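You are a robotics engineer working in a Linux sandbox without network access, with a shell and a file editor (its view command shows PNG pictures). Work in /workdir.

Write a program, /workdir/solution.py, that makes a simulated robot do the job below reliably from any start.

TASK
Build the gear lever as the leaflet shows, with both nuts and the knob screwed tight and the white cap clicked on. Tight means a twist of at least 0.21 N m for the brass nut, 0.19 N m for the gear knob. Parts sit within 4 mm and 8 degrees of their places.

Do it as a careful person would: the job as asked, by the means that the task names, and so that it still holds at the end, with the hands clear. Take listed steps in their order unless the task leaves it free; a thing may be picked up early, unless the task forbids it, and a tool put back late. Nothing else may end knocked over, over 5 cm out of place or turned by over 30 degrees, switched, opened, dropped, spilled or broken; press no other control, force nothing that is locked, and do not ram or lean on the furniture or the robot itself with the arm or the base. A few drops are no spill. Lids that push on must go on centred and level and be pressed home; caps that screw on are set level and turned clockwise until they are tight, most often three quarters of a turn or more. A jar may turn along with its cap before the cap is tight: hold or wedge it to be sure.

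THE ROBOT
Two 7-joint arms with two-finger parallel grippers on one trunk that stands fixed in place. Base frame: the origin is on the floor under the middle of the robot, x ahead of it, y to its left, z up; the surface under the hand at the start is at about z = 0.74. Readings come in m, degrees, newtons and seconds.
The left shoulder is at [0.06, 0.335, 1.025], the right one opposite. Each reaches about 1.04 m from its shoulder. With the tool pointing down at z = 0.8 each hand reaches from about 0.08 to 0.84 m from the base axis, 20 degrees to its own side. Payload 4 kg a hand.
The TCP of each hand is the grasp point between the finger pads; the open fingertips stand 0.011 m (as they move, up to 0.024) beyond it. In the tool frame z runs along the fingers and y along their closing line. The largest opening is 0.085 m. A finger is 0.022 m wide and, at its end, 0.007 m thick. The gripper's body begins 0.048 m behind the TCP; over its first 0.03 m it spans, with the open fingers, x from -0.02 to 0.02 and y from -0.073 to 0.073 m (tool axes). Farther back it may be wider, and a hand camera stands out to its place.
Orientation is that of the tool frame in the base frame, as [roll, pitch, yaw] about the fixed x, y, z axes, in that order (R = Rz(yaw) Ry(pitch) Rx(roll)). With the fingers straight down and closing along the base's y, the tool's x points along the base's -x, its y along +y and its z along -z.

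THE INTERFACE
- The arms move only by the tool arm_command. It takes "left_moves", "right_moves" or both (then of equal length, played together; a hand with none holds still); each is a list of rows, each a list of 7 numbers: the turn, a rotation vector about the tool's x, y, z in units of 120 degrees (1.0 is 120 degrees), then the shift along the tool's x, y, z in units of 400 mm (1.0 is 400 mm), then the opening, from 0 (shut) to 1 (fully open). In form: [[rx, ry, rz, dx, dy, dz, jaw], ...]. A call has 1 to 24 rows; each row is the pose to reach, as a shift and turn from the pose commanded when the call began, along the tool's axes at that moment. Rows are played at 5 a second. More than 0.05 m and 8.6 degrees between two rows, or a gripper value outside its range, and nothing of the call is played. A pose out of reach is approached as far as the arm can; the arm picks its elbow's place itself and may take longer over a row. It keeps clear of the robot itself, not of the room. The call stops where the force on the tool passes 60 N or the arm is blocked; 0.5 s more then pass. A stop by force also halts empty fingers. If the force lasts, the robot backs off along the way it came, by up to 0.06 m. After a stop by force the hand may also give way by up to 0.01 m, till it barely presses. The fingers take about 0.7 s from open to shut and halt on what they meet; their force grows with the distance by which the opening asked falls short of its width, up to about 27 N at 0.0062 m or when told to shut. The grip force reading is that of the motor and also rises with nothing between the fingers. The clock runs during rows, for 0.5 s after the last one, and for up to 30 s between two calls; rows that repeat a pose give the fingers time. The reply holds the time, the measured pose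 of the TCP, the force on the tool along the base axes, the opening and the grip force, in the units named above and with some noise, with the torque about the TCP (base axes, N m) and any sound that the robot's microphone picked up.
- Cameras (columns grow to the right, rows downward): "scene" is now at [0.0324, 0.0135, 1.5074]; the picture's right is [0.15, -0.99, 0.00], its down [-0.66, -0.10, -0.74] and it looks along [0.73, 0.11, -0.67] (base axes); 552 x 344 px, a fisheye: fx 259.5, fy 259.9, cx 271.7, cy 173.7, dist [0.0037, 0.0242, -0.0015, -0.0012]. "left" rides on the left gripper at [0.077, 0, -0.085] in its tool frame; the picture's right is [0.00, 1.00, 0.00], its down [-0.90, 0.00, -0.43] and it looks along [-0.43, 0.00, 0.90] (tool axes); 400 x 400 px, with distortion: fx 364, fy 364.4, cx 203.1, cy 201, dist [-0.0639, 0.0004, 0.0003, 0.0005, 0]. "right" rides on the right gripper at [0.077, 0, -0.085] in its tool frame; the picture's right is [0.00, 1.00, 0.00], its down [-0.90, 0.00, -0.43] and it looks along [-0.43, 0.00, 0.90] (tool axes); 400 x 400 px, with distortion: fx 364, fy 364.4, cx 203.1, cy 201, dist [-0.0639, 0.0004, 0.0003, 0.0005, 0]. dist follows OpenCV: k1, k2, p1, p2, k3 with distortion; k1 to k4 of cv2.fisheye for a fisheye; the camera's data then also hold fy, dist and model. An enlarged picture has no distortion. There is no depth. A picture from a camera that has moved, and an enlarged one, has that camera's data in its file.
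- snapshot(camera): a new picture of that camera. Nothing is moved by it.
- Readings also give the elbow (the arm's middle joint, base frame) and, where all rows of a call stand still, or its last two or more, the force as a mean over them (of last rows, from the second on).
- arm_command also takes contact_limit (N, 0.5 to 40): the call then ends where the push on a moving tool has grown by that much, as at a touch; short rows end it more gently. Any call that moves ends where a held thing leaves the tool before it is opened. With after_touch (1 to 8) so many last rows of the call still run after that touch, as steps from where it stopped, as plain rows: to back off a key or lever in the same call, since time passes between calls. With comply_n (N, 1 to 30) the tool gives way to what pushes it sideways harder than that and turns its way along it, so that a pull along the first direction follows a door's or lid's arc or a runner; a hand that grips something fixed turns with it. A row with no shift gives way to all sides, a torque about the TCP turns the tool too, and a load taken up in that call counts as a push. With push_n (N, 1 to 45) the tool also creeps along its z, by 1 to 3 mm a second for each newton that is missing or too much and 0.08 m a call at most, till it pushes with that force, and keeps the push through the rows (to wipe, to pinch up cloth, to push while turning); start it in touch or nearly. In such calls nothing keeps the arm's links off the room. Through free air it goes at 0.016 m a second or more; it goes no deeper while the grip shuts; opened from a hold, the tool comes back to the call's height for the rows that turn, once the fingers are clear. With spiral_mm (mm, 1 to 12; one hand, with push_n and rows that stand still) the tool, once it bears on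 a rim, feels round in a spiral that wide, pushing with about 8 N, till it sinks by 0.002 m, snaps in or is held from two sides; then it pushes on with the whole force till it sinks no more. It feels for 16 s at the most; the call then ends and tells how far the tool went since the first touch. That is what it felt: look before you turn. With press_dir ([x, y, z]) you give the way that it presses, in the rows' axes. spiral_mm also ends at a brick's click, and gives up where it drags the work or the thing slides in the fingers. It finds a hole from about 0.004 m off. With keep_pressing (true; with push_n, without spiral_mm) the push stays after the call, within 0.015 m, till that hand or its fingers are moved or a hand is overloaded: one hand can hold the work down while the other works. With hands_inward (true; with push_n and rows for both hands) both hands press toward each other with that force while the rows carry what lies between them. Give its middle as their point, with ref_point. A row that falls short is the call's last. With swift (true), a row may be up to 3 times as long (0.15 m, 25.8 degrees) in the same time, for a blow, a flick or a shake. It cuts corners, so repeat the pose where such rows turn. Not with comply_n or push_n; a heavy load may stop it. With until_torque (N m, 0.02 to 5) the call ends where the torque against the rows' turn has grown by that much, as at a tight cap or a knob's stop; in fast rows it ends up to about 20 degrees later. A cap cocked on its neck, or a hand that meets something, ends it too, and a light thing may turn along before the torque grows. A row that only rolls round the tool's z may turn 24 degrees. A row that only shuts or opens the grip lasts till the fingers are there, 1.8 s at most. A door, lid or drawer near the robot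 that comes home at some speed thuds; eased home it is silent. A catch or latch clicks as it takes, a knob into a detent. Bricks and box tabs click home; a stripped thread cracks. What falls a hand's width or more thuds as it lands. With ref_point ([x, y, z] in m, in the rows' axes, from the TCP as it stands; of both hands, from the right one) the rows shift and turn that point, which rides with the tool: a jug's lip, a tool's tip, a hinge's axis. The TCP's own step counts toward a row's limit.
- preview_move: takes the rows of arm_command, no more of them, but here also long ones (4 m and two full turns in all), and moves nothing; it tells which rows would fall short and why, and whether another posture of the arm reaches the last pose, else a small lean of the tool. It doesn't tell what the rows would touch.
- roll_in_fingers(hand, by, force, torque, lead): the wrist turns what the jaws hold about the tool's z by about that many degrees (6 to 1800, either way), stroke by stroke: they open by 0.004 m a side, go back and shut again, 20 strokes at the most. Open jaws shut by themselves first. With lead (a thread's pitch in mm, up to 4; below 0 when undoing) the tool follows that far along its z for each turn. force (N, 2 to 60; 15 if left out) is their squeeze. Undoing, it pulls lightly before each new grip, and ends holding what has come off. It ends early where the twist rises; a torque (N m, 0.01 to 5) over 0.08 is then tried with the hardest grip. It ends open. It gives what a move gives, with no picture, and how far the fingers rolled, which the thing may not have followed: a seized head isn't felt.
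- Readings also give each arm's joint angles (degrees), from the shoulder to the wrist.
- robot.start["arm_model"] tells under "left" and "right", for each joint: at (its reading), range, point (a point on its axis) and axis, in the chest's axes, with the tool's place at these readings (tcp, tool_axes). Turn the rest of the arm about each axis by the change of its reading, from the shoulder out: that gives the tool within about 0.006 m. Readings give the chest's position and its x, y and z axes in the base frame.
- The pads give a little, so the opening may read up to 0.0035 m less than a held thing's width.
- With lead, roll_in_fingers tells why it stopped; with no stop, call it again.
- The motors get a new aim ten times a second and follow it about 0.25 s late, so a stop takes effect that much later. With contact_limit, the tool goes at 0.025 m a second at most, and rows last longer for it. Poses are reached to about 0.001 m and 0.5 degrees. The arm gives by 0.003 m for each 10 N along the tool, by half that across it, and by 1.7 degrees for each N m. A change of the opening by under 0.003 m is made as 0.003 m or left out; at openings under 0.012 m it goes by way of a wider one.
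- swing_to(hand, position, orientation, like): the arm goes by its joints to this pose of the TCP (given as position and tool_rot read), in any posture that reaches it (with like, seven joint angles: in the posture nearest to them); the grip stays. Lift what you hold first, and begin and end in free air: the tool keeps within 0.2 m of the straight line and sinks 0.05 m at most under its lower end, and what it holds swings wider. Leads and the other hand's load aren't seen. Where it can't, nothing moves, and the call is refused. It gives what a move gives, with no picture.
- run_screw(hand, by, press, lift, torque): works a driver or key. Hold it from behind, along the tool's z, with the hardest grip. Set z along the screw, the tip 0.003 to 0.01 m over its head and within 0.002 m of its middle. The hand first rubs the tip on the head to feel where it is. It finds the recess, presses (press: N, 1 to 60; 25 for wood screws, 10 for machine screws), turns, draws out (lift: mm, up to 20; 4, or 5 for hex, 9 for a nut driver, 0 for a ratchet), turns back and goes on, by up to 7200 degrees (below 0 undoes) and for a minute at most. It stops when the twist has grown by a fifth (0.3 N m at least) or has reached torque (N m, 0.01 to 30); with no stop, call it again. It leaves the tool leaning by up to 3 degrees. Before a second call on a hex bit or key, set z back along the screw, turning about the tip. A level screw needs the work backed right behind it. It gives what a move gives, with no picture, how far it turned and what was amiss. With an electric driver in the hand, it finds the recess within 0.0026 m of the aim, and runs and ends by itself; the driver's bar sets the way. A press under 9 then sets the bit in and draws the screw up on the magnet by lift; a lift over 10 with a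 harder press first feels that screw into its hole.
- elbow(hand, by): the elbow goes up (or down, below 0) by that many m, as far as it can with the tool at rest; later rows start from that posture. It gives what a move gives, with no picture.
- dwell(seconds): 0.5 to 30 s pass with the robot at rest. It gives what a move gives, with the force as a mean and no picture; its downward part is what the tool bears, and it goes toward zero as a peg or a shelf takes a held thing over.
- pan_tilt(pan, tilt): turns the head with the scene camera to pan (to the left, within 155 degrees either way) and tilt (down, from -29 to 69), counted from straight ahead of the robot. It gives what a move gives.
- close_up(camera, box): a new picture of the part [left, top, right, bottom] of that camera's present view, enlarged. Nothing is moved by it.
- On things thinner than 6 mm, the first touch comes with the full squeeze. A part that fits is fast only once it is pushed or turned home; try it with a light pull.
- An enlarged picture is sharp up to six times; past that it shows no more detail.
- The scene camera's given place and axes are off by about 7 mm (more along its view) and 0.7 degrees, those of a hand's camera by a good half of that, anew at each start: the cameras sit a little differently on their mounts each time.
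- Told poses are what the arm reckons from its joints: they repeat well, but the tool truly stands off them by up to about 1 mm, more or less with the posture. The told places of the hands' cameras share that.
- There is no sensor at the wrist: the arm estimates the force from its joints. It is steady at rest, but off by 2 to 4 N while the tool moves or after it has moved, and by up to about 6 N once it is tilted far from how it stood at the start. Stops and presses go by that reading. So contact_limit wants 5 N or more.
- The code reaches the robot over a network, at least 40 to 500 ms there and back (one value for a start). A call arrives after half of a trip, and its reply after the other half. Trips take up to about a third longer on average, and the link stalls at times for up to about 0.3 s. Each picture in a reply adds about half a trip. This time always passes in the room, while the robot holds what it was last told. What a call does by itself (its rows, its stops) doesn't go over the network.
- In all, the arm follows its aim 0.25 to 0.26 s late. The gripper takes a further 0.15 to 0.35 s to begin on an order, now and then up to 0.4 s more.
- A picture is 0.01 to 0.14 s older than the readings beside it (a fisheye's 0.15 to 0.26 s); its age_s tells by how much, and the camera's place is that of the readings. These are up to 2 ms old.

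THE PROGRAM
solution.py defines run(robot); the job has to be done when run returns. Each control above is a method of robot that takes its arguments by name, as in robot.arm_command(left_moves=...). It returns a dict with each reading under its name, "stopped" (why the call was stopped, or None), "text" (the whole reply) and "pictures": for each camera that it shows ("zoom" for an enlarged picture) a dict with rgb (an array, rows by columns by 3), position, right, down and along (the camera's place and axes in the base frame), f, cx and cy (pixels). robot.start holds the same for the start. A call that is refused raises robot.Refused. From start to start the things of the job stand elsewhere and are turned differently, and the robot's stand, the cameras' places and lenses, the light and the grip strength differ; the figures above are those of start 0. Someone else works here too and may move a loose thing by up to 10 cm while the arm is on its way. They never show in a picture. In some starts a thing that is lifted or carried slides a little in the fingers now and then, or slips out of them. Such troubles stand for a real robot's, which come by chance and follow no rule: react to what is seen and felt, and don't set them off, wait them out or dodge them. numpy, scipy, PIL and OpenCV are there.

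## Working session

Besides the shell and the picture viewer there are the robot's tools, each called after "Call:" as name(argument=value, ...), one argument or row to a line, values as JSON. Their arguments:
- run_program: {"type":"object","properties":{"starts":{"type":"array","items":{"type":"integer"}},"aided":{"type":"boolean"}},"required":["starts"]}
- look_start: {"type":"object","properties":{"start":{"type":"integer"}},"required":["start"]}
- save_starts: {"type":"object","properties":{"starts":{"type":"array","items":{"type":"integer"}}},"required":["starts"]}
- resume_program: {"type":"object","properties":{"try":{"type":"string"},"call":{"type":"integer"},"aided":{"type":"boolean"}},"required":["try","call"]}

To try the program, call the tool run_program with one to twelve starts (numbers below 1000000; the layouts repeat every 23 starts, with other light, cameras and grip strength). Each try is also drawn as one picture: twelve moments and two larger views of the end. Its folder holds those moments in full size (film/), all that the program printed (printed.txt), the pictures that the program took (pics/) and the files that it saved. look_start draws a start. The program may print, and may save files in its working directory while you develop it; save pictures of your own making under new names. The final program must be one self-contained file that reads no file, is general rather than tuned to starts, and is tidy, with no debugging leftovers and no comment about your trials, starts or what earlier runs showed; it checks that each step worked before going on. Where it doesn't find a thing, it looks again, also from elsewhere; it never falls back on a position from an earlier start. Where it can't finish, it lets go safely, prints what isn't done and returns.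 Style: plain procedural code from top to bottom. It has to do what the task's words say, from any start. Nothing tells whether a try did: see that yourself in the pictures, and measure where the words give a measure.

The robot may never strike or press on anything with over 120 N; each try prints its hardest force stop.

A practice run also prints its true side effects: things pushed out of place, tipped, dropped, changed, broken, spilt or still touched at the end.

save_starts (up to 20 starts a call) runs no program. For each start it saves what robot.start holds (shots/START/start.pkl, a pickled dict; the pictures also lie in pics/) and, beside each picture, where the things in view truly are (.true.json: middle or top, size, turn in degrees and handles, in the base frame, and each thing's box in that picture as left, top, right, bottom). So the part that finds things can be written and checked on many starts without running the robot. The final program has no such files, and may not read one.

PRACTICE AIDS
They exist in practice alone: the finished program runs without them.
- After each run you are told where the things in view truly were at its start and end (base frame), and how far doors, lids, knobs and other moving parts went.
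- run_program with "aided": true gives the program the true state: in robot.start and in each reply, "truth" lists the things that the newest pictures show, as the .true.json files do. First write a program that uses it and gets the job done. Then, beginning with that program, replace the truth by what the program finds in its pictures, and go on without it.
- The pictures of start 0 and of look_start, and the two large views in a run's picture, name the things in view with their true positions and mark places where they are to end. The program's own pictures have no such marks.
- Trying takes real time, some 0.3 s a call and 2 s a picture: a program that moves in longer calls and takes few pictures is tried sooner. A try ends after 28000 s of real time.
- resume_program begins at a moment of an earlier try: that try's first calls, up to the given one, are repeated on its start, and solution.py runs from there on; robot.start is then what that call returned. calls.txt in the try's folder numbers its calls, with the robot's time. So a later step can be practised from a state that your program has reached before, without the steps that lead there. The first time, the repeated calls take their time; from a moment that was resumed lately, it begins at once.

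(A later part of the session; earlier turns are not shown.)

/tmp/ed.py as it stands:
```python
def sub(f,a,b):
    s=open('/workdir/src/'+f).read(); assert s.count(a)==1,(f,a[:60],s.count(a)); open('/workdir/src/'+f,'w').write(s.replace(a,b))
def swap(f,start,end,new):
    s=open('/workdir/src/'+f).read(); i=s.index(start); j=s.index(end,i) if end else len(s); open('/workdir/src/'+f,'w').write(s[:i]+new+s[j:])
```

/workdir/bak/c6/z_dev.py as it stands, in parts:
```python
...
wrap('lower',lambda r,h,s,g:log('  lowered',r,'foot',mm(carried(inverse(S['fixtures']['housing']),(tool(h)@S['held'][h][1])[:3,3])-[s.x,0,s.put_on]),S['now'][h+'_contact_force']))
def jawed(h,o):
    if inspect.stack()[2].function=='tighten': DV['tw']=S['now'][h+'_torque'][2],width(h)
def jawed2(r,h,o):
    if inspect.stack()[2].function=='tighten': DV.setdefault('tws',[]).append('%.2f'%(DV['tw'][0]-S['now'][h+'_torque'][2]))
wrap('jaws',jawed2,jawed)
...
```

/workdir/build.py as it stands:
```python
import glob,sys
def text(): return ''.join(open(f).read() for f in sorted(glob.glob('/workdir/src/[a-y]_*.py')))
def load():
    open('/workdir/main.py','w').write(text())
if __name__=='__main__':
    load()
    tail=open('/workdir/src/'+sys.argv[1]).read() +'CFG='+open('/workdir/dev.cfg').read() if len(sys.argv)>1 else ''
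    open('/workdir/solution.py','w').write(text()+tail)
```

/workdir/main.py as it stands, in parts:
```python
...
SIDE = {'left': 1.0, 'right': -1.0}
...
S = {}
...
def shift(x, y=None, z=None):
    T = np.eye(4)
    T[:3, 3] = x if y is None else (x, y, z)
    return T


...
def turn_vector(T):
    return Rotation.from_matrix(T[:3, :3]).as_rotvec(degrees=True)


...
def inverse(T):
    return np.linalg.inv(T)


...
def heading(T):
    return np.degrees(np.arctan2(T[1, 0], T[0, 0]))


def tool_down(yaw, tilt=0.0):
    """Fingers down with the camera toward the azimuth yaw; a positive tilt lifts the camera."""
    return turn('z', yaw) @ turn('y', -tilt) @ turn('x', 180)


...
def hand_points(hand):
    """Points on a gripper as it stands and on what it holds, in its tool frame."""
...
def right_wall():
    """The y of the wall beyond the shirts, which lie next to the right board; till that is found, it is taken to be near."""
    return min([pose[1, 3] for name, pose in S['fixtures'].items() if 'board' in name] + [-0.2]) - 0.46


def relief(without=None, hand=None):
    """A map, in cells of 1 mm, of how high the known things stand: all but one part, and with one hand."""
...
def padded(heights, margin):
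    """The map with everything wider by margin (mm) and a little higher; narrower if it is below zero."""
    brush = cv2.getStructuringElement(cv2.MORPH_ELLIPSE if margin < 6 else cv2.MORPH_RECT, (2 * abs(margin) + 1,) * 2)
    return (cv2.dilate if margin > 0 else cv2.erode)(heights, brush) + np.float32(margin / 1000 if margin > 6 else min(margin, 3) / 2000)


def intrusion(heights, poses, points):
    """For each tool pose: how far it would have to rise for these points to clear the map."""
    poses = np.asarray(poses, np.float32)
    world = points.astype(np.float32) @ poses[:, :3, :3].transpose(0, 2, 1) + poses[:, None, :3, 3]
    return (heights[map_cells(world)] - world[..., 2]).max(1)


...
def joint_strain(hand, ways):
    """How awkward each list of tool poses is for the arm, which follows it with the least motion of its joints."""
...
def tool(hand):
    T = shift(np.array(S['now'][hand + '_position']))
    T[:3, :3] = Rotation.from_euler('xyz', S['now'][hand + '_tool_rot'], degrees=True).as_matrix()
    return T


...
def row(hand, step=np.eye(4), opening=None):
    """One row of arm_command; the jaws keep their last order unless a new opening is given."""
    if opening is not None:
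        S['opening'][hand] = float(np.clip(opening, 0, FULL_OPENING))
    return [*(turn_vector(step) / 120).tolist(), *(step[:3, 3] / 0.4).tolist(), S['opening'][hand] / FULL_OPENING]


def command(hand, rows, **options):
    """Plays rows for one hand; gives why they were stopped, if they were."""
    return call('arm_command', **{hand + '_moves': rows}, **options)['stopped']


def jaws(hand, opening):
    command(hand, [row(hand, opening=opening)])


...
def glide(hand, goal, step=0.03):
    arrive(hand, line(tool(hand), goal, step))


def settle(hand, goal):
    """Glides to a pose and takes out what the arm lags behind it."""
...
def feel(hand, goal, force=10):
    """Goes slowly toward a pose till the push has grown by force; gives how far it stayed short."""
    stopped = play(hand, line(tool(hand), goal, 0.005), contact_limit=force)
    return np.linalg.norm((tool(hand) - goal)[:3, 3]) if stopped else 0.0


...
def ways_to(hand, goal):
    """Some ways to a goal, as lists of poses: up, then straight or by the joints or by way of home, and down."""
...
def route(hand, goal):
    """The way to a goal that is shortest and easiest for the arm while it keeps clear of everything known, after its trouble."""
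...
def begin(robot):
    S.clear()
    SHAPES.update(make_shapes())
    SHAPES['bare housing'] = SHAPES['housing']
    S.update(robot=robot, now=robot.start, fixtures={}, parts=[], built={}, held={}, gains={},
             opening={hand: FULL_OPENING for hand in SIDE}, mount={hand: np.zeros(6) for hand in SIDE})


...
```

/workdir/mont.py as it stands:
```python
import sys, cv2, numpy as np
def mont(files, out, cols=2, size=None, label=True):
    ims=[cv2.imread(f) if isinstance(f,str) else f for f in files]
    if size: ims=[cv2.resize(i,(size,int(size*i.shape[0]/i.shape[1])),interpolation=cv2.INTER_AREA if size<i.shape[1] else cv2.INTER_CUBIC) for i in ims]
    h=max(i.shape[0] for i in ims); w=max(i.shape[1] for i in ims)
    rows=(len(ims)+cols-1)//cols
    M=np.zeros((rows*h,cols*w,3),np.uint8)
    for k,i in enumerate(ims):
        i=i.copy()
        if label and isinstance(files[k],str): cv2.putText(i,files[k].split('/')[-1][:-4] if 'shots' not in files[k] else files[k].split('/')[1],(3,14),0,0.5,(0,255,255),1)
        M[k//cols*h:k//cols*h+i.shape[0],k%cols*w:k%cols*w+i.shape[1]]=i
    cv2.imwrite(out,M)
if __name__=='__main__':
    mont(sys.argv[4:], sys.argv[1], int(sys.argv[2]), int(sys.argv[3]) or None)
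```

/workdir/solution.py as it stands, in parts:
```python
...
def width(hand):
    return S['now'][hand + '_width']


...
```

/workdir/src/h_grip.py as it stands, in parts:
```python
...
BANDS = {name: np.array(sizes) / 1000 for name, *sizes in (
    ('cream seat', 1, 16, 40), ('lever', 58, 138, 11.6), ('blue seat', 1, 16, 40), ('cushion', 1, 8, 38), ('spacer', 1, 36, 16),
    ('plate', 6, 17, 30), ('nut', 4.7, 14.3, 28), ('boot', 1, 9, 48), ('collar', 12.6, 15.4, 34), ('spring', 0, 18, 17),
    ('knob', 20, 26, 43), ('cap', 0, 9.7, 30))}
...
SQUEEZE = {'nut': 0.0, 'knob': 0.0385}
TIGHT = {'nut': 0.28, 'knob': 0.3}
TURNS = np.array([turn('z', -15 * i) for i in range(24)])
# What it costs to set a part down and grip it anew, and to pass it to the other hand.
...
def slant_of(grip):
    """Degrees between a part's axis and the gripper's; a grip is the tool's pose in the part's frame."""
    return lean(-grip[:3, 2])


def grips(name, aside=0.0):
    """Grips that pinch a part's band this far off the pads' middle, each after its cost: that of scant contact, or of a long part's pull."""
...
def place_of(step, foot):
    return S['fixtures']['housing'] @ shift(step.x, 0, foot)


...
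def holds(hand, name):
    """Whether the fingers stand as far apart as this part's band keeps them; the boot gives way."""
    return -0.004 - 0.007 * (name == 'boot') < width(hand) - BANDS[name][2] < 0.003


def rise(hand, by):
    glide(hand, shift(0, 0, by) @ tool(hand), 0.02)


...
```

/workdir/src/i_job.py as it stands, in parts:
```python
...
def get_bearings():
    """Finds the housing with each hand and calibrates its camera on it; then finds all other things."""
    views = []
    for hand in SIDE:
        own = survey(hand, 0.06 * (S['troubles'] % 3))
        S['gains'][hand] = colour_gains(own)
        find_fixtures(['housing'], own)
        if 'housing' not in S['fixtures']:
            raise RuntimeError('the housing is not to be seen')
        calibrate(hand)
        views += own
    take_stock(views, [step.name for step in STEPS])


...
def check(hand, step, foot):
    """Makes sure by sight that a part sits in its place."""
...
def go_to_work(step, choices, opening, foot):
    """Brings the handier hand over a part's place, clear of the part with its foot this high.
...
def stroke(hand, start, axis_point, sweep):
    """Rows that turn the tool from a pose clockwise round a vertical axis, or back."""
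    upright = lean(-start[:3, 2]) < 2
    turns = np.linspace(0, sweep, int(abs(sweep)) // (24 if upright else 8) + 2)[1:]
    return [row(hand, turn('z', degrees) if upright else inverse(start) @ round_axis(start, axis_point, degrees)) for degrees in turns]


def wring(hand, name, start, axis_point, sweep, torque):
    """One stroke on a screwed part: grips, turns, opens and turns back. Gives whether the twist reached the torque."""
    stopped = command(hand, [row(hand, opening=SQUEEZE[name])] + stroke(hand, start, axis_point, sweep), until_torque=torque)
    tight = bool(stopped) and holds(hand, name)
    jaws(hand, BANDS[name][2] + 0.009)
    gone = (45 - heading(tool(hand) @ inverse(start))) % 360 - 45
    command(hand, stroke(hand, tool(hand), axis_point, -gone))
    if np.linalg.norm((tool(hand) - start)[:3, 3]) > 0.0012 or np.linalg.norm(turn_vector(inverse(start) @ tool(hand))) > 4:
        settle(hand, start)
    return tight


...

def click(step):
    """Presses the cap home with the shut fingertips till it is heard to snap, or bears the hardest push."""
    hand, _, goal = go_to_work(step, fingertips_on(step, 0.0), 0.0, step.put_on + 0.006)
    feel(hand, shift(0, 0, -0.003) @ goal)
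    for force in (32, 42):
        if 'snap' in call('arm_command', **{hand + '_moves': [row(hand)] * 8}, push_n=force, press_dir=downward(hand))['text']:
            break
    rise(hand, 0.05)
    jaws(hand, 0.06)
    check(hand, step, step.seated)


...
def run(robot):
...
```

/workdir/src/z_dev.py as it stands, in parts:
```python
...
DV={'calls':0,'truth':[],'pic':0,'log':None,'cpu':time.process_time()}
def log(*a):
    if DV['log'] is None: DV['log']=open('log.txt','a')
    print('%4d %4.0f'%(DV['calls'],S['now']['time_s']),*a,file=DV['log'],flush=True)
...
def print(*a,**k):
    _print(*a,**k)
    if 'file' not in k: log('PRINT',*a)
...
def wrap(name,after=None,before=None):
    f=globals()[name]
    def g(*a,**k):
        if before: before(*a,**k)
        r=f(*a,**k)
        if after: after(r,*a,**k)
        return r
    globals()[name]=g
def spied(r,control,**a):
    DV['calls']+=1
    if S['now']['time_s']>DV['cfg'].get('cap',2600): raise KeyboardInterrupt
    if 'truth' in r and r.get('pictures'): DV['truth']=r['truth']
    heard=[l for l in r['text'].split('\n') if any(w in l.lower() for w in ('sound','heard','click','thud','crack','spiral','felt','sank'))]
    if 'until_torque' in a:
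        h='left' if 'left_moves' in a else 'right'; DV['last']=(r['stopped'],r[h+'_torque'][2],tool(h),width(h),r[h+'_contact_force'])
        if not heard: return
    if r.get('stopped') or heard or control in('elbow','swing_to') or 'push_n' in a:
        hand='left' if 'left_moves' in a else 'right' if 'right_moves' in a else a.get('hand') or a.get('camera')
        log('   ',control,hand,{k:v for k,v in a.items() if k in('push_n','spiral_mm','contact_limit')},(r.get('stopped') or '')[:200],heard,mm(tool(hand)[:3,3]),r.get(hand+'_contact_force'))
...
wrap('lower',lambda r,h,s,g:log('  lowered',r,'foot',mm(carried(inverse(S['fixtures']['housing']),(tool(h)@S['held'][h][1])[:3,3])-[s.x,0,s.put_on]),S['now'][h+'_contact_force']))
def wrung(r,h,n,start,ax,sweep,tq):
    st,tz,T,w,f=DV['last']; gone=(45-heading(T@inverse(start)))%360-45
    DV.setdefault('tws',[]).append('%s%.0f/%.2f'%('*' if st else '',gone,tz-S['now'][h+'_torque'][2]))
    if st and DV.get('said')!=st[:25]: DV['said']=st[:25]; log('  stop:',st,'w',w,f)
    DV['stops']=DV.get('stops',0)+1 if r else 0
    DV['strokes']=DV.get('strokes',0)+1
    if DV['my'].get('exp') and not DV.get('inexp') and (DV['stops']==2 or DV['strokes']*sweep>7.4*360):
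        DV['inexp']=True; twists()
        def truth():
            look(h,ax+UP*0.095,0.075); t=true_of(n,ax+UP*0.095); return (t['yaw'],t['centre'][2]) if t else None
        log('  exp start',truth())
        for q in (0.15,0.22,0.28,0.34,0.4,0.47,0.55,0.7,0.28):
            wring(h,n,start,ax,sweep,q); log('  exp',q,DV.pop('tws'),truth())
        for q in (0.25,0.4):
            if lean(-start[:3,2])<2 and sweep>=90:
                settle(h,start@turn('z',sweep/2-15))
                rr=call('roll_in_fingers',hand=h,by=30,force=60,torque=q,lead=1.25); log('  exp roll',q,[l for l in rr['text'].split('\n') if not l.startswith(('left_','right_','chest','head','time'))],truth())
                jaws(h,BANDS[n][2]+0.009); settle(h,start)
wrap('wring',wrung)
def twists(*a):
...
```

```bash
cd /workdir; sed -n '/STEP 5/,/STEP 7/p' runs/024_start8/log.txt | cut -c1-400; for k in 0 5 11; do echo == $k; grep -E "STEP|twists|exp|work|PRINT|END|hand_over|set_down|search|peck" runs/024_start$k/log.txt | cut -c1-220; done
```

```text
  96  178 STEP 5 spacer cpu 148
 100  186     elbow left {}  [] [690.2 302.3 854.2] [-2.2, 2.1, 0.1]
 104  193   fit14 refind spacer 0.36 3 views at [701 317 763] moved [-8 -19 -2] err[63.6 -108.3 14.6] tilt 83.7/90
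 106  202     elbow left {}  [] [652.7 288.0 841.0] [-1.1, 1.0, -1.2]
 110  212     elbow left {}  [] [664.2 371.1 832.4] [1.1, -2.0, 1.1]
 113  214   fit15 refind spacer 0.32 6 views at [702 318 758] moved [2 1 -4] err[65.3 -106.9 10.3] tilt 85.6/90
 113  214  search
 126  232     elbow left {}  [] [646.7 169.9 1079.7] [-1.0, 1.4, 0.9]
 156  251 stock ['housing', 'first board', 'second board', 'tray', 'leaflet', 'shirts'] [('blue seat', '[578 281 760]'), ('collar', '[735 -149 760]'), ('plate', '[708 173 765]'), ('lever', '[700 296 760]'), ('cushion', '[664 329 756]'), ('knob', '[696 -257 770]'), ('boot', '[616 -234 767]'), ('cream seat', '[573 207 761]'), ('nut', '[656 -331 758]'), ('nut', '[678 -124 754]'), ('cap', '[758 -327 7
 164  299   fit16 refind spacer 0.54 3 views at [636 424 750] moved [3 0 3] err[-1.1 -1.0 1.7] tilt 86.9/90
 164  299  take left spacer slant 45 lean 48 tip 12.7 clearance 9
 168  316     elbow left {}  [] [634.7 412.2 816.3] [1.8, 0.3, -0.1]
 169  316   fit17 take spacer 0.64 moved [-0.2 0.8 -0.2] [-1.4 -0.   1.3] err[0.4 -0.3 -2.1] tilt 93.1/90
 172  321   feel short 0.0 dz 0.1
 173  322   took spacer w 16.1 32.8 [0.2, 0.6, 0.5]
 175  324   fit18 measure_grip spacer 0.51 moved [0.3 -0.1 0.0] [-0.  -0.   0.1] err[0.0 0.0 -2.4] tilt 93.1/90
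 175  324   fit19 measure_grip spacer 0.62 moved [-1.0 -0.1 1.9] [-0.  -1.6  0.1] err[-1.2 -0.0 -0.4] tilt 91.5/90
 175  324   fit20 measure_grip spacer 0.63 moved [-1.0 -0.1 -2.0] [-0.  -1.7  0.1] err[-1.3 -0.0 -0.4] tilt 91.4/90
 175  324  seating left 111.1
 175  324  set_down
 177  331     elbow left {}  [] [450.4 17.7 795.9] [3.4, -0.5, 3.7]
 178  332   feel short 0.0 dz 1.6
 184  350     elbow right {}  [] [344.1 75.3 933.2] [-0.5, 0.4, 0.1]
 189  359     elbow right {}  [] [454.7 -79.5 810.2] [0.1, 0.0, 1.2]
 190  359   fit21 refind spacer 0.64 3 views at [440 1 758] moved [0 1 -1] err[-0.1 0.7 0.5] tilt 0.0/180
 190  359  take left spacer slant 0 lean 0 tip 3.7 clearance 9
 193  370   fit22 take spacer 0.65 moved [-1.3 1.6 0.0] [-0.3  0.2  0. ] err[-1.0 0.9 -0.5] tilt 0.3/180
 198  378   feel short 0.0 dz 0.5
 199  379   took spacer w 16.1 32.7 [0.3, -0.1, 0.2]
 201  381   fit23 measure_grip spacer 0.69 moved [-0.4 0.9 0.0] [ 0. -0.  0.] err[-1.7 0.7 -0.4] tilt 0.3/180
 201  381   fit24 measure_grip spacer 0.69 moved [-0.4 0.9 0.0] [ 0.2 -0.1  0. ] err[-1.7 0.6 -0.4] tilt 0.1/180
 201  381   fit25 measure_grip spacer 0.69 moved [-0.6 0.9 -3.8] [ 0.2 -0.1  0. ] err[-1.8 0.6 -0.2] tilt 0.2/180
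 201  381  seating left 2.1
 203  383   fit26 measure_grip spacer 0.71 moved [-0.6 -0.2 -0.0] [-0. -0. -0.] err[-1.9 0.5 0.1] tilt 0.1/180
 203  383   fit27 measure_grip spacer 0.72 moved [-0.4 -0.2 -0.2] [-0.1 -0.1 -0. ] err[-1.8 0.5 -0.1] tilt 0.2/180
 203  383   fit28 measure_grip spacer 0.71 moved [-0.5 -0.2 -4.0] [-0.1 -0.  -0. ] err[-1.9 0.5 0.1] tilt 0.2/180
 204  383   fit29 find_housing housing 0.73 moved [-0.0 0.8 -0.0] [0. 0. 0.] err[0.2 -1.4] yaw 162.5/-17.0
 210  393   feel short 0.0 dz -0.7
 210  393   lowered True foot [0.6 0.8 3.0] [-2.6, -1.2, 1.5]
 213  396   fit30 shows spacer 0.74 moved [-0.1 0.1 -0.5] [-0.  -0.2  0. ] err[-1.3 0.4 -1.0] tilt 0.2/180
 213  396 STEP 7 nut cpu 246
== 0
  67   91 STEP 0 cream seat cpu 142
  97  172 STEP 1 lever cpu 147
 117  201  hand_over
 171  300 STEP 4 spacer cpu 156
 189  332 PRINT Trouble: the left hand was stopped: stopped in row 4 (left hand): the held thing left the tool; the commanded pose is now the measured one.
 195  342   work right sweep 0 lean 0 [22.9 54.4 -3.9 43.6  3.2 82.2 60.9]
 234  409 STEP 5 spacer cpu 165
 234  409  search
 306  509 STEP 6 plate cpu 240
 339  556 STEP 9 boot cpu 247
 359  604 PRINT Trouble: the boot is no longer where it was.
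 401  682 STEP 10 collar cpu 273
 433  728 STEP 11 spring cpu 278
 464  773 STEP 12 knob cpu 282
 482  800  hand_over
 520  861   work right sweep 180 lean 0 [ 25.7  57.8 -14.7  26.7  12.4  96.1  39.2]
 565  986   twists 180/-0.03 180/0.00 180/0.17 180/0.03 180/-0.09 180/-0.03 180/0.24 180/0.21 180/0.06 180/-0.06 180/-0.08 *149/-0.19 *16/-0.19
 566  986 STEP 13 cap cpu 291
 587 1018 PRINT Trouble: the right hand was stopped: stopped in row 4 (right hand): the held thing left the tool; the commanded pose is now the measured one.
 597 1041  search
 685 1165   work left sweep 0 lean 12 [ 30.5  48.1 -10.5  46.7  17.3  77.7 -51. ]
 692 1175 PRINT The gear lever is built.
 693 1179 END cpu 332 MB 441
== 5
  68  104 STEP 0 cream seat cpu 134
 101  184 STEP 1 lever cpu 139
 154  293 STEP 12 knob cpu 146
 197  377   work left sweep 180 lean 0 [ 26.4  48.6   6.4  44.4  -4.8  87.1 -73.1]
 256  520   twists 180/0.11 180/-0.02 180/0.04 180/0.09 *71/0.32 180/0.03 180/-0.10 180/0.07 180/-0.06 180/0.03 *47/0.07 180/0.02 180/0.03 *28/-0.15 *12/-0.47
 257  520 STEP 13 cap cpu 152
 277  556  set_down
 320  626   work left sweep 0 lean 0 [20.8 49.1 -9.7 43.2  7.4 88.3 56.8]
 326  634 PRINT The gear lever is built.
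 327  638 END cpu 162 MB 431
== 11
   2    5 PRINT Trouble: the right hand fell short of its aim.
   4    8 PRINT Trouble: the right hand was stopped: stopped in row 5 (right hand): the force on the tool passed its limit at 60 N (the readings are from after the stop); the commanded pose is now the measured one.
   6   11 PRINT Trouble: the right hand fell short of its aim.
  71  122 STEP 0 cream seat cpu 144
 104  218 STEP 1 lever cpu 149
 125  256  hand_over
 169  340 STEP 4 spacer cpu 157
 205  417 STEP 5 spacer cpu 161
 235  473 STEP 6 plate cpu 165
 267  534 STEP 9 boot cpu 172
 305  632 STEP 10 collar cpu 178
 338  691 STEP 11 spring cpu 183
 370  746 STEP 12 knob cpu 187
 387  782  hand_over
 420  845   work left sweep 180 lean 0 [ 37.9  48.9  24.8  45.8 -18.9  88.3 -68.6]
 475  984   twists 180/-0.16 180/0.02 180/-0.09 180/0.19 180/0.01 180/0.13 180/0.00 180/0.04 180/-0.06 180/-0.17 180/-0.12 180/0.34 *8/-0.28 *13/-0.33
 476  984 PRINT The gear lever is built.
 478  990 END cpu 195 MB 430
```

```bash
cd /workdir; cat > /tmp/r11.py <<'EOF'
import sys; sys.path.insert(0,'/workdir')
from dbg import *
class R: pass
for k in range(12):
    r=R(); r.start=pickle.load(open(f'shots/{k}/start.pkl','rb')); begin(r)
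    print(k,'left',tool('left')[:3,3].round(2),round(heading(tool('left'))),'right',tool('right')[:3,3].round(2),round(heading(tool('right'))))
r.start=pickle.load(open(f'shots/11/start.pkl','rb')); begin(r)
hand='right'; goal=shift(0.42, 0.03 + 0.43 * SIDE[hand], 1.02) @ tool_down(20 * SIDE[hand])
ways=ways_to(hand,goal); st=joint_strain(hand,ways); near=padded(relief(hand='left'),4)
for w,s in zip(ways,st):
    w=np.array(w); print(len(w),round(s,1),(intrusion(near,w,hand_points(hand))>0).sum(),w[:,:3,3].min(0).round(2),w[:,:3,3].max(0).round(2))
t,p=route(hand,goal); print(t,len(p))
EOF
python3 /tmp/r11.py
```

```text
0 left [0.48 0.25 1.05] -180 right [ 0.49 -0.23  1.01] 180
1 left [0.46 0.58 1.03] -180 right [ 0.44 -0.32  1.05] 180
2 left [0.51 0.19 1.02] -180 right [ 0.45 -0.3   1.09] -180
3 left [0.44 0.13 1.05] 180 right [ 0.44 -0.14  1.07] -180
4 left [0.5  0.22 1.05] -180 right [ 0.49 -0.24  1.02] 180
5 left [0.46 0.29 1.01] -180 right [ 0.45 -0.59  1.04] -180
6 left [0.5  0.2  1.02] -180 right [ 0.43 -0.16  1.07] 180
7 left [0.47 0.57 1.05] -180 right [ 0.49 -0.37  0.99] 180
8 left [0.48 0.25 1.07] -180 right [ 0.51 -0.18  1.02] 180
9 left [0.45 0.11 1.08] -180 right [ 0.48 -0.26  1.05] 180
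10 left [0.51 0.18 1.  ] -180 right [ 0.52 -0.17  1.04] 180
11 left [0.51 0.2  0.99] -180 right [ 0.42 -0.64  1.05] 180
21 0.0 6 [ 0.42 -0.63  1.02] [ 0.42 -0.4   1.05]
24 0.0 7 [ 0.42 -0.63  1.02] [ 0.43 -0.4   1.04]
31 0.0 5 [ 0.42 -0.63  1.02] [ 0.51 -0.25  1.05]
22 0.0 6 [ 0.42 -0.63  1.02] [ 0.42 -0.4   1.05]
26 0.0 8 [ 0.42 -0.63  1.02] [ 0.43 -0.4   1.05]
32 0.0 5 [ 0.42 -0.63  1.02] [ 0.51 -0.25  1.05]
25 0.0 8 [ 0.42 -0.64  1.02] [ 0.42 -0.4   1.09]
29 0.0 10 [ 0.42 -0.64  1.02] [ 0.44 -0.4   1.09]
35 0.0 7 [ 0.42 -0.64  1.02] [ 0.51 -0.25  1.09]
27 0.0 9 [ 0.42 -0.64  1.02] [ 0.42 -0.4   1.13]
30 0.0 10 [ 0.42 -0.64  1.02] [ 0.44 -0.4   1.13]
37 0.0 7 [ 0.42 -0.64  1.02] [ 0.51 -0.25  1.13]
29 0.0 10 [ 0.42 -0.64  1.02] [ 0.42 -0.4   1.18]
31 0.0 11 [ 0.42 -0.64  1.02] [ 0.44 -0.4   1.18]
40 0.0 9 [ 0.42 -0.64  1.02] [ 0.52 -0.25  1.18]
32 14.5 11 [ 0.42 -0.64  1.02] [ 0.42 -0.4   1.25]
33 25.5 9 [ 0.42 -0.64  1.02] [ 0.45 -0.4   1.25]
45 7.1 8 [ 0.42 -0.64  1.02] [ 0.53 -0.25  1.25]
1407.1215557699438 45
```

View /workdir/runs/024_start11/film.png

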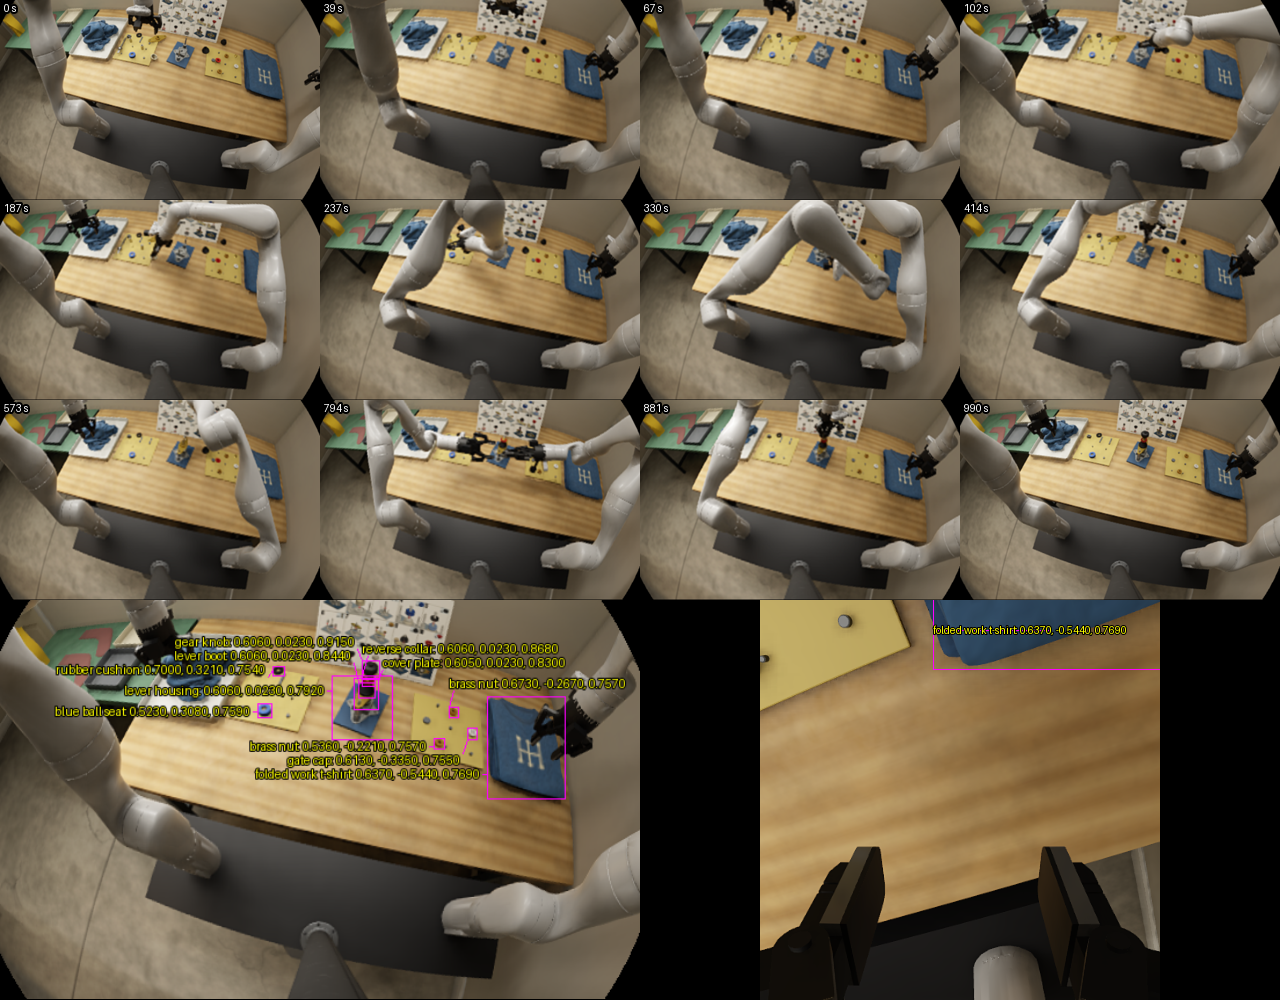

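```bash
cd /workdir; free -m | head -2; cat > /tmp/e3.py <<'EOF'
exec(open('/tmp/ed.py').read())
swap('i_job.py','def wring(','def click(','''def wring(hand, name, start, axis_point, sweep, **options):
    """One stroke on a screwed part: grips, turns, opens and turns back. Gives whether the turn was stopped with the part in the fingers."""
    stopped = command(hand, [row(hand, opening=SQUEEZE[name])] + stroke(hand, start, axis_point, sweep), **options)
    stopped = bool(stopped) and holds(hand, name)
    jaws(hand, BANDS[name][2] + 0.009)
    gone = (45 - heading(tool(hand) @ inverse(start))) % 360 - 45
    command(hand, stroke(hand, tool(hand), axis_point, -gone))
    if np.linalg.norm((tool(hand) - start)[:3, 3]) > 0.0012 or np.linalg.norm(turn_vector(inverse(start) @ tool(hand))) > 4:
        settle(hand, start)
    return stopped


def tighten(step):
    """Runs a part down its thread, and goes on till the twist says twice running that it is tight.

    The wrist springs back from a stop by torque, so the last strokes are plain ones, on which the fingers slip."""
    choices = [(cost + 270 / sweep, grip, sweep) for cost, grip in grips(step.name) if slant_of(grip) < 35
               for sweep in (45, 60, 90, 120, 180)[:5 if slant_of(grip) < 2 else 3]]
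    hand, sweep, start = go_to_work(step, choices, BANDS[step.name][2] + 0.009, step.put_on)
    if feel(hand, start) > 0.003:
        rise(hand, 0.04)
        raise RuntimeError(f'the fingers do not get round the {step.name}')
    work, stops = (hand, step.name, start, place_of(step, 0)[:3, 3], sweep), 0
    for _ in range(THREAD // sweep):
        wring(*work)
    for _ in range(1080 // sweep):
        stops = stops + 1 if wring(*work, until_torque=TIGHT[step.name]) else 0
        if stops == 2:
            break
    for _ in range(max(4, 450 // sweep)):
        wring(*work)
    rise(hand, 0.05)
    check(hand, step, step.seated)
    if stops < 2:
        raise RuntimeError(f'the {step.name} does not get tight')


''')
sub('h_grip.py',"TIGHT = {'nut': 0.28, 'knob': 0.3}\n","TIGHT = {'nut': 0.23, 'knob': 0.28}\n# Degrees that both threads run.\nTHREAD = 6 * 360\n")
sub('i_job.py','''    views = []
    for hand in SIDE:
        own = survey''','''    views = []
    glide('right', shift(0, max(0.0, right_wall() + 0.24 - tool('right')[1, 3]), 0) @ tool('right'))
    for hand in SIDE:
        own = survey''')
sub('z_dev.py',"if 'until_torque' in a:","if 'until_torque' in a or inspect.stack()[3].function=='wring' and len(a.get('left_moves') or a['right_moves'])>1 and S['opening']['left' if 'left_moves' in a else 'right']<0.039 and abs(S['opening']['left' if 'left_moves' in a else 'right']-0.037)>1e-4:")
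swap('z_dev.py','def wrung(','wrap(\'wring\'','''def wrung(r,h,n,start,ax,sweep,**o):
    st,tz,T,w,f=DV['last']; gone=(45-heading(T@inverse(start)))%360-45
    DV.setdefault('tws',[]).append('%s%s%.0f/%.2f'%('?' if o else '','*' if st else '',gone,tz-S['now'][h+'_torque'][2])+(' F%s'%f if np.abs(f).max()>7 else '')+(' w%.1f'%(w*1000) if abs(w-BANDS[n][2])>0.002 else ''))
    if st and 'torque grew' not in st: log('  stop:',st,'w',w,f)
''')
EOF
python3 /tmp/e3.py; echo "{'cap':2300}" > dev.cfg; python3 build.py z_dev.py; grep -n "def spied" -A12 src/z_dev.py | cut -c1-250; grep -E "fit.*(shows|aim|measure_grip)|lowered|push_n|feel|work" runs/024_start0/log.txt | sed -n '30,120p' | cut -c1-170 | grep -E "boot|spring|cap|lowered|push_n"
```

```text
               total        used        free      shared  buff/cache   available
Mem:            3984         357        3352          13         512        3627
30:def spied(r,control,**a):
31-    DV['calls']+=1
32-    if S['now']['time_s']>DV['cfg'].get('cap',2600): raise KeyboardInterrupt
33-    if 'truth' in r and r.get('pictures'): DV['truth']=r['truth']
34-    heard=[l for l in r['text'].split('\n') if any(w in l.lower() for w in ('sound','heard','click','thud','crack','spiral','felt','sank'))]
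35-    if 'until_torque' in a or inspect.stack()[3].function=='wring' and len(a.get('left_moves') or a['right_moves'])>1 and S['opening']['left' if 'left_moves' in a else 'right']<0.039 and abs(S['opening']['left' if 'left_moves' in a else 'right']-0
36-        h='left' if 'left_moves' in a else 'right'; DV['last']=(r['stopped'],r[h+'_torque'][2],tool(h),width(h),r[h+'_contact_force'])
37-        if not heard: return
38-    if r.get('stopped') or heard or control in('elbow','swing_to') or 'push_n' in a:
39-        hand='left' if 'left_moves' in a else 'right' if 'right_moves' in a else a.get('hand') or a.get('camera')
40-        log('   ',control,hand,{k:v for k,v in a.items() if k in('push_n','spiral_mm','contact_limit')},(r.get('stopped') or '')[:200],heard,mm(tool(hand)[:3,3]),r.get(hand+'_contact_force'))
41-wrap('call',spied)
42-def fitted(r,solids,pose,views,*a,**k):
 231  407   lowered True foot [-0.1 0.0 20.1] [-0.4, 2.1, -0.3]
 303  506   lowered True foot [0.1 0.4 20.2] [0.5, 0.6, 0.5]
 335  553   lowered True foot [0.4 0.3 6.5] [0.9, -0.5, -2.0]
 388  666   fit75 measure_grip boot 0.24 moved [-0.2 -0.4 0.0] [-0.  0.  0.] err[-0.1 -1.4 -0.2] tilt 0.8/0
 390  669   fit76 measure_grip boot 0.24 moved [-0.5 -0.3 0.0] [ 0. -0. -0.] err[-0.6 -1.6 0.5] tilt 0.0/1
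 398  679   lowered True foot [-0.3 1.8 10.6] [0.0, -1.8, 1.4]
 401  682   fit79 shows boot 0.50 moved [0.2 0.3 -0.0] [ 0.5 -1.9 -0. ] err[0.8 0.1 -0.3] tilt 2.0/0
 430  725   lowered True foot [0.6 0.1 -0.7] [-0.9, -1.3, 1.9]
 451  760   fit93 measure_grip spring 0.58 moved [-0.8 0.1 0.0] [-0. -0.  0.] err[-1.7 0.2 0.3] tilt 0.2/0
 451  760   fit94 measure_grip spring 0.64 moved [-0.9 0.1 0.2] [ 0.2 -2.1  0. ] err[-1.8 0.2 0.5] tilt 2.2/0
 451  760   fit95 measure_grip spring 0.51 moved [-2.9 0.0 1.4] [  0.3 -11.8   0.4] err[-3.8 0.0 5.7] tilt 11.9/0
 453  762   fit96 measure_grip spring 0.66 moved [0.2 0.3 -0.0] [-0.  0.  0.] err[-1.4 -0.6 0.9] tilt 0.3/2
 453  762   fit97 measure_grip spring 0.65 moved [0.7 0.4 -0.6] [0.4 0.2 0.1] err[-0.9 -0.5 0.3] tilt 0.8/2
 453  762   fit98 measure_grip spring 0.58 moved [-1.5 0.2 -0.6] [ 0.1 -3.1  0.1] err[-3.1 -0.8 4.3] tilt 3.1/2
 461  770   lowered True foot [0.4 -0.7 -0.9] [-0.5, -2.1, 3.0]
 464  773   fit101 shows spring 0.59 moved [0.2 0.2 0.0] [-1.2 -1.2 -0. ] err[-0.7 0.0 -0.2] tilt 1.6/0
 509  844   lowered True foot [1.2 -0.4 0.1] [0.1, -0.2, 0.0]
 597 1041   fit125 shows cap 0.22 moved [-1.1 -1.5 1.2] [ 0.4 -0.1 -0.2] err[199.6 19.6 -239.4] tilt 0.5/0
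 665 1139   fit128 measure_grip cap 0.69 moved [0.0 0.3 0.0] [-0.  -0.  -0.1] err[0.4 -0.2 -0.5] tilt 0.1/0
 665 1139   fit129 measure_grip cap 0.70 moved [-0.2 0.3 0.4] [-0.2 -0.4 -0.2] err[0.2 -0.2 -0.2] tilt 0.6/0
 665 1139   fit130 measure_grip cap 0.59 moved [0.1 0.3 -3.4] [ -0.2 -10.7  -0.4] err[0.5 -0.2 0.0] tilt 10.9/0
 667 1144   fit131 measure_grip cap 0.45 moved [0.3 1.0 0.0] [0.  0.1 0.1] err[0.5 -0.0 -1.7] tilt 0.3/2
 667 1144   fit132 measure_grip cap 0.65 moved [-0.7 1.0 2.0] [0.5 1.8 0.3] err[-0.5 0.0 0.3] tilt 1.8/2
 667 1144   fit133 measure_grip cap 0.66 moved [-0.8 1.0 -1.9] [0.5 1.7 0.3] err[-0.6 -0.0 0.4] tilt 1.8/2
```

```bash
cd /workdir; cat > /tmp/e4.py <<'EOF'
exec(open('/tmp/ed.py').read())
swap('z_dev.py',"    if 'until_torque' in a or inspect","    if r.get('stopped') or heard or","    if 'until_torque' in a and not heard: return\n")
sub('z_dev.py',"def wrung(","""def jawed(h,o):
    if inspect.stack()[2].function=='wring': DV['last']=(S['now']['stopped'],S['now'][h+'_torque'][2],tool(h),width(h),S['now'][h+'_contact_force'])
wrap('jaws',None,jawed)
def wrung(""")
EOF
python3 /tmp/e4.py; python3 build.py z_dev.py; python3 -c "
import ast;ast.parse(open('solution.py').read())"
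```

```text
(no output)
```

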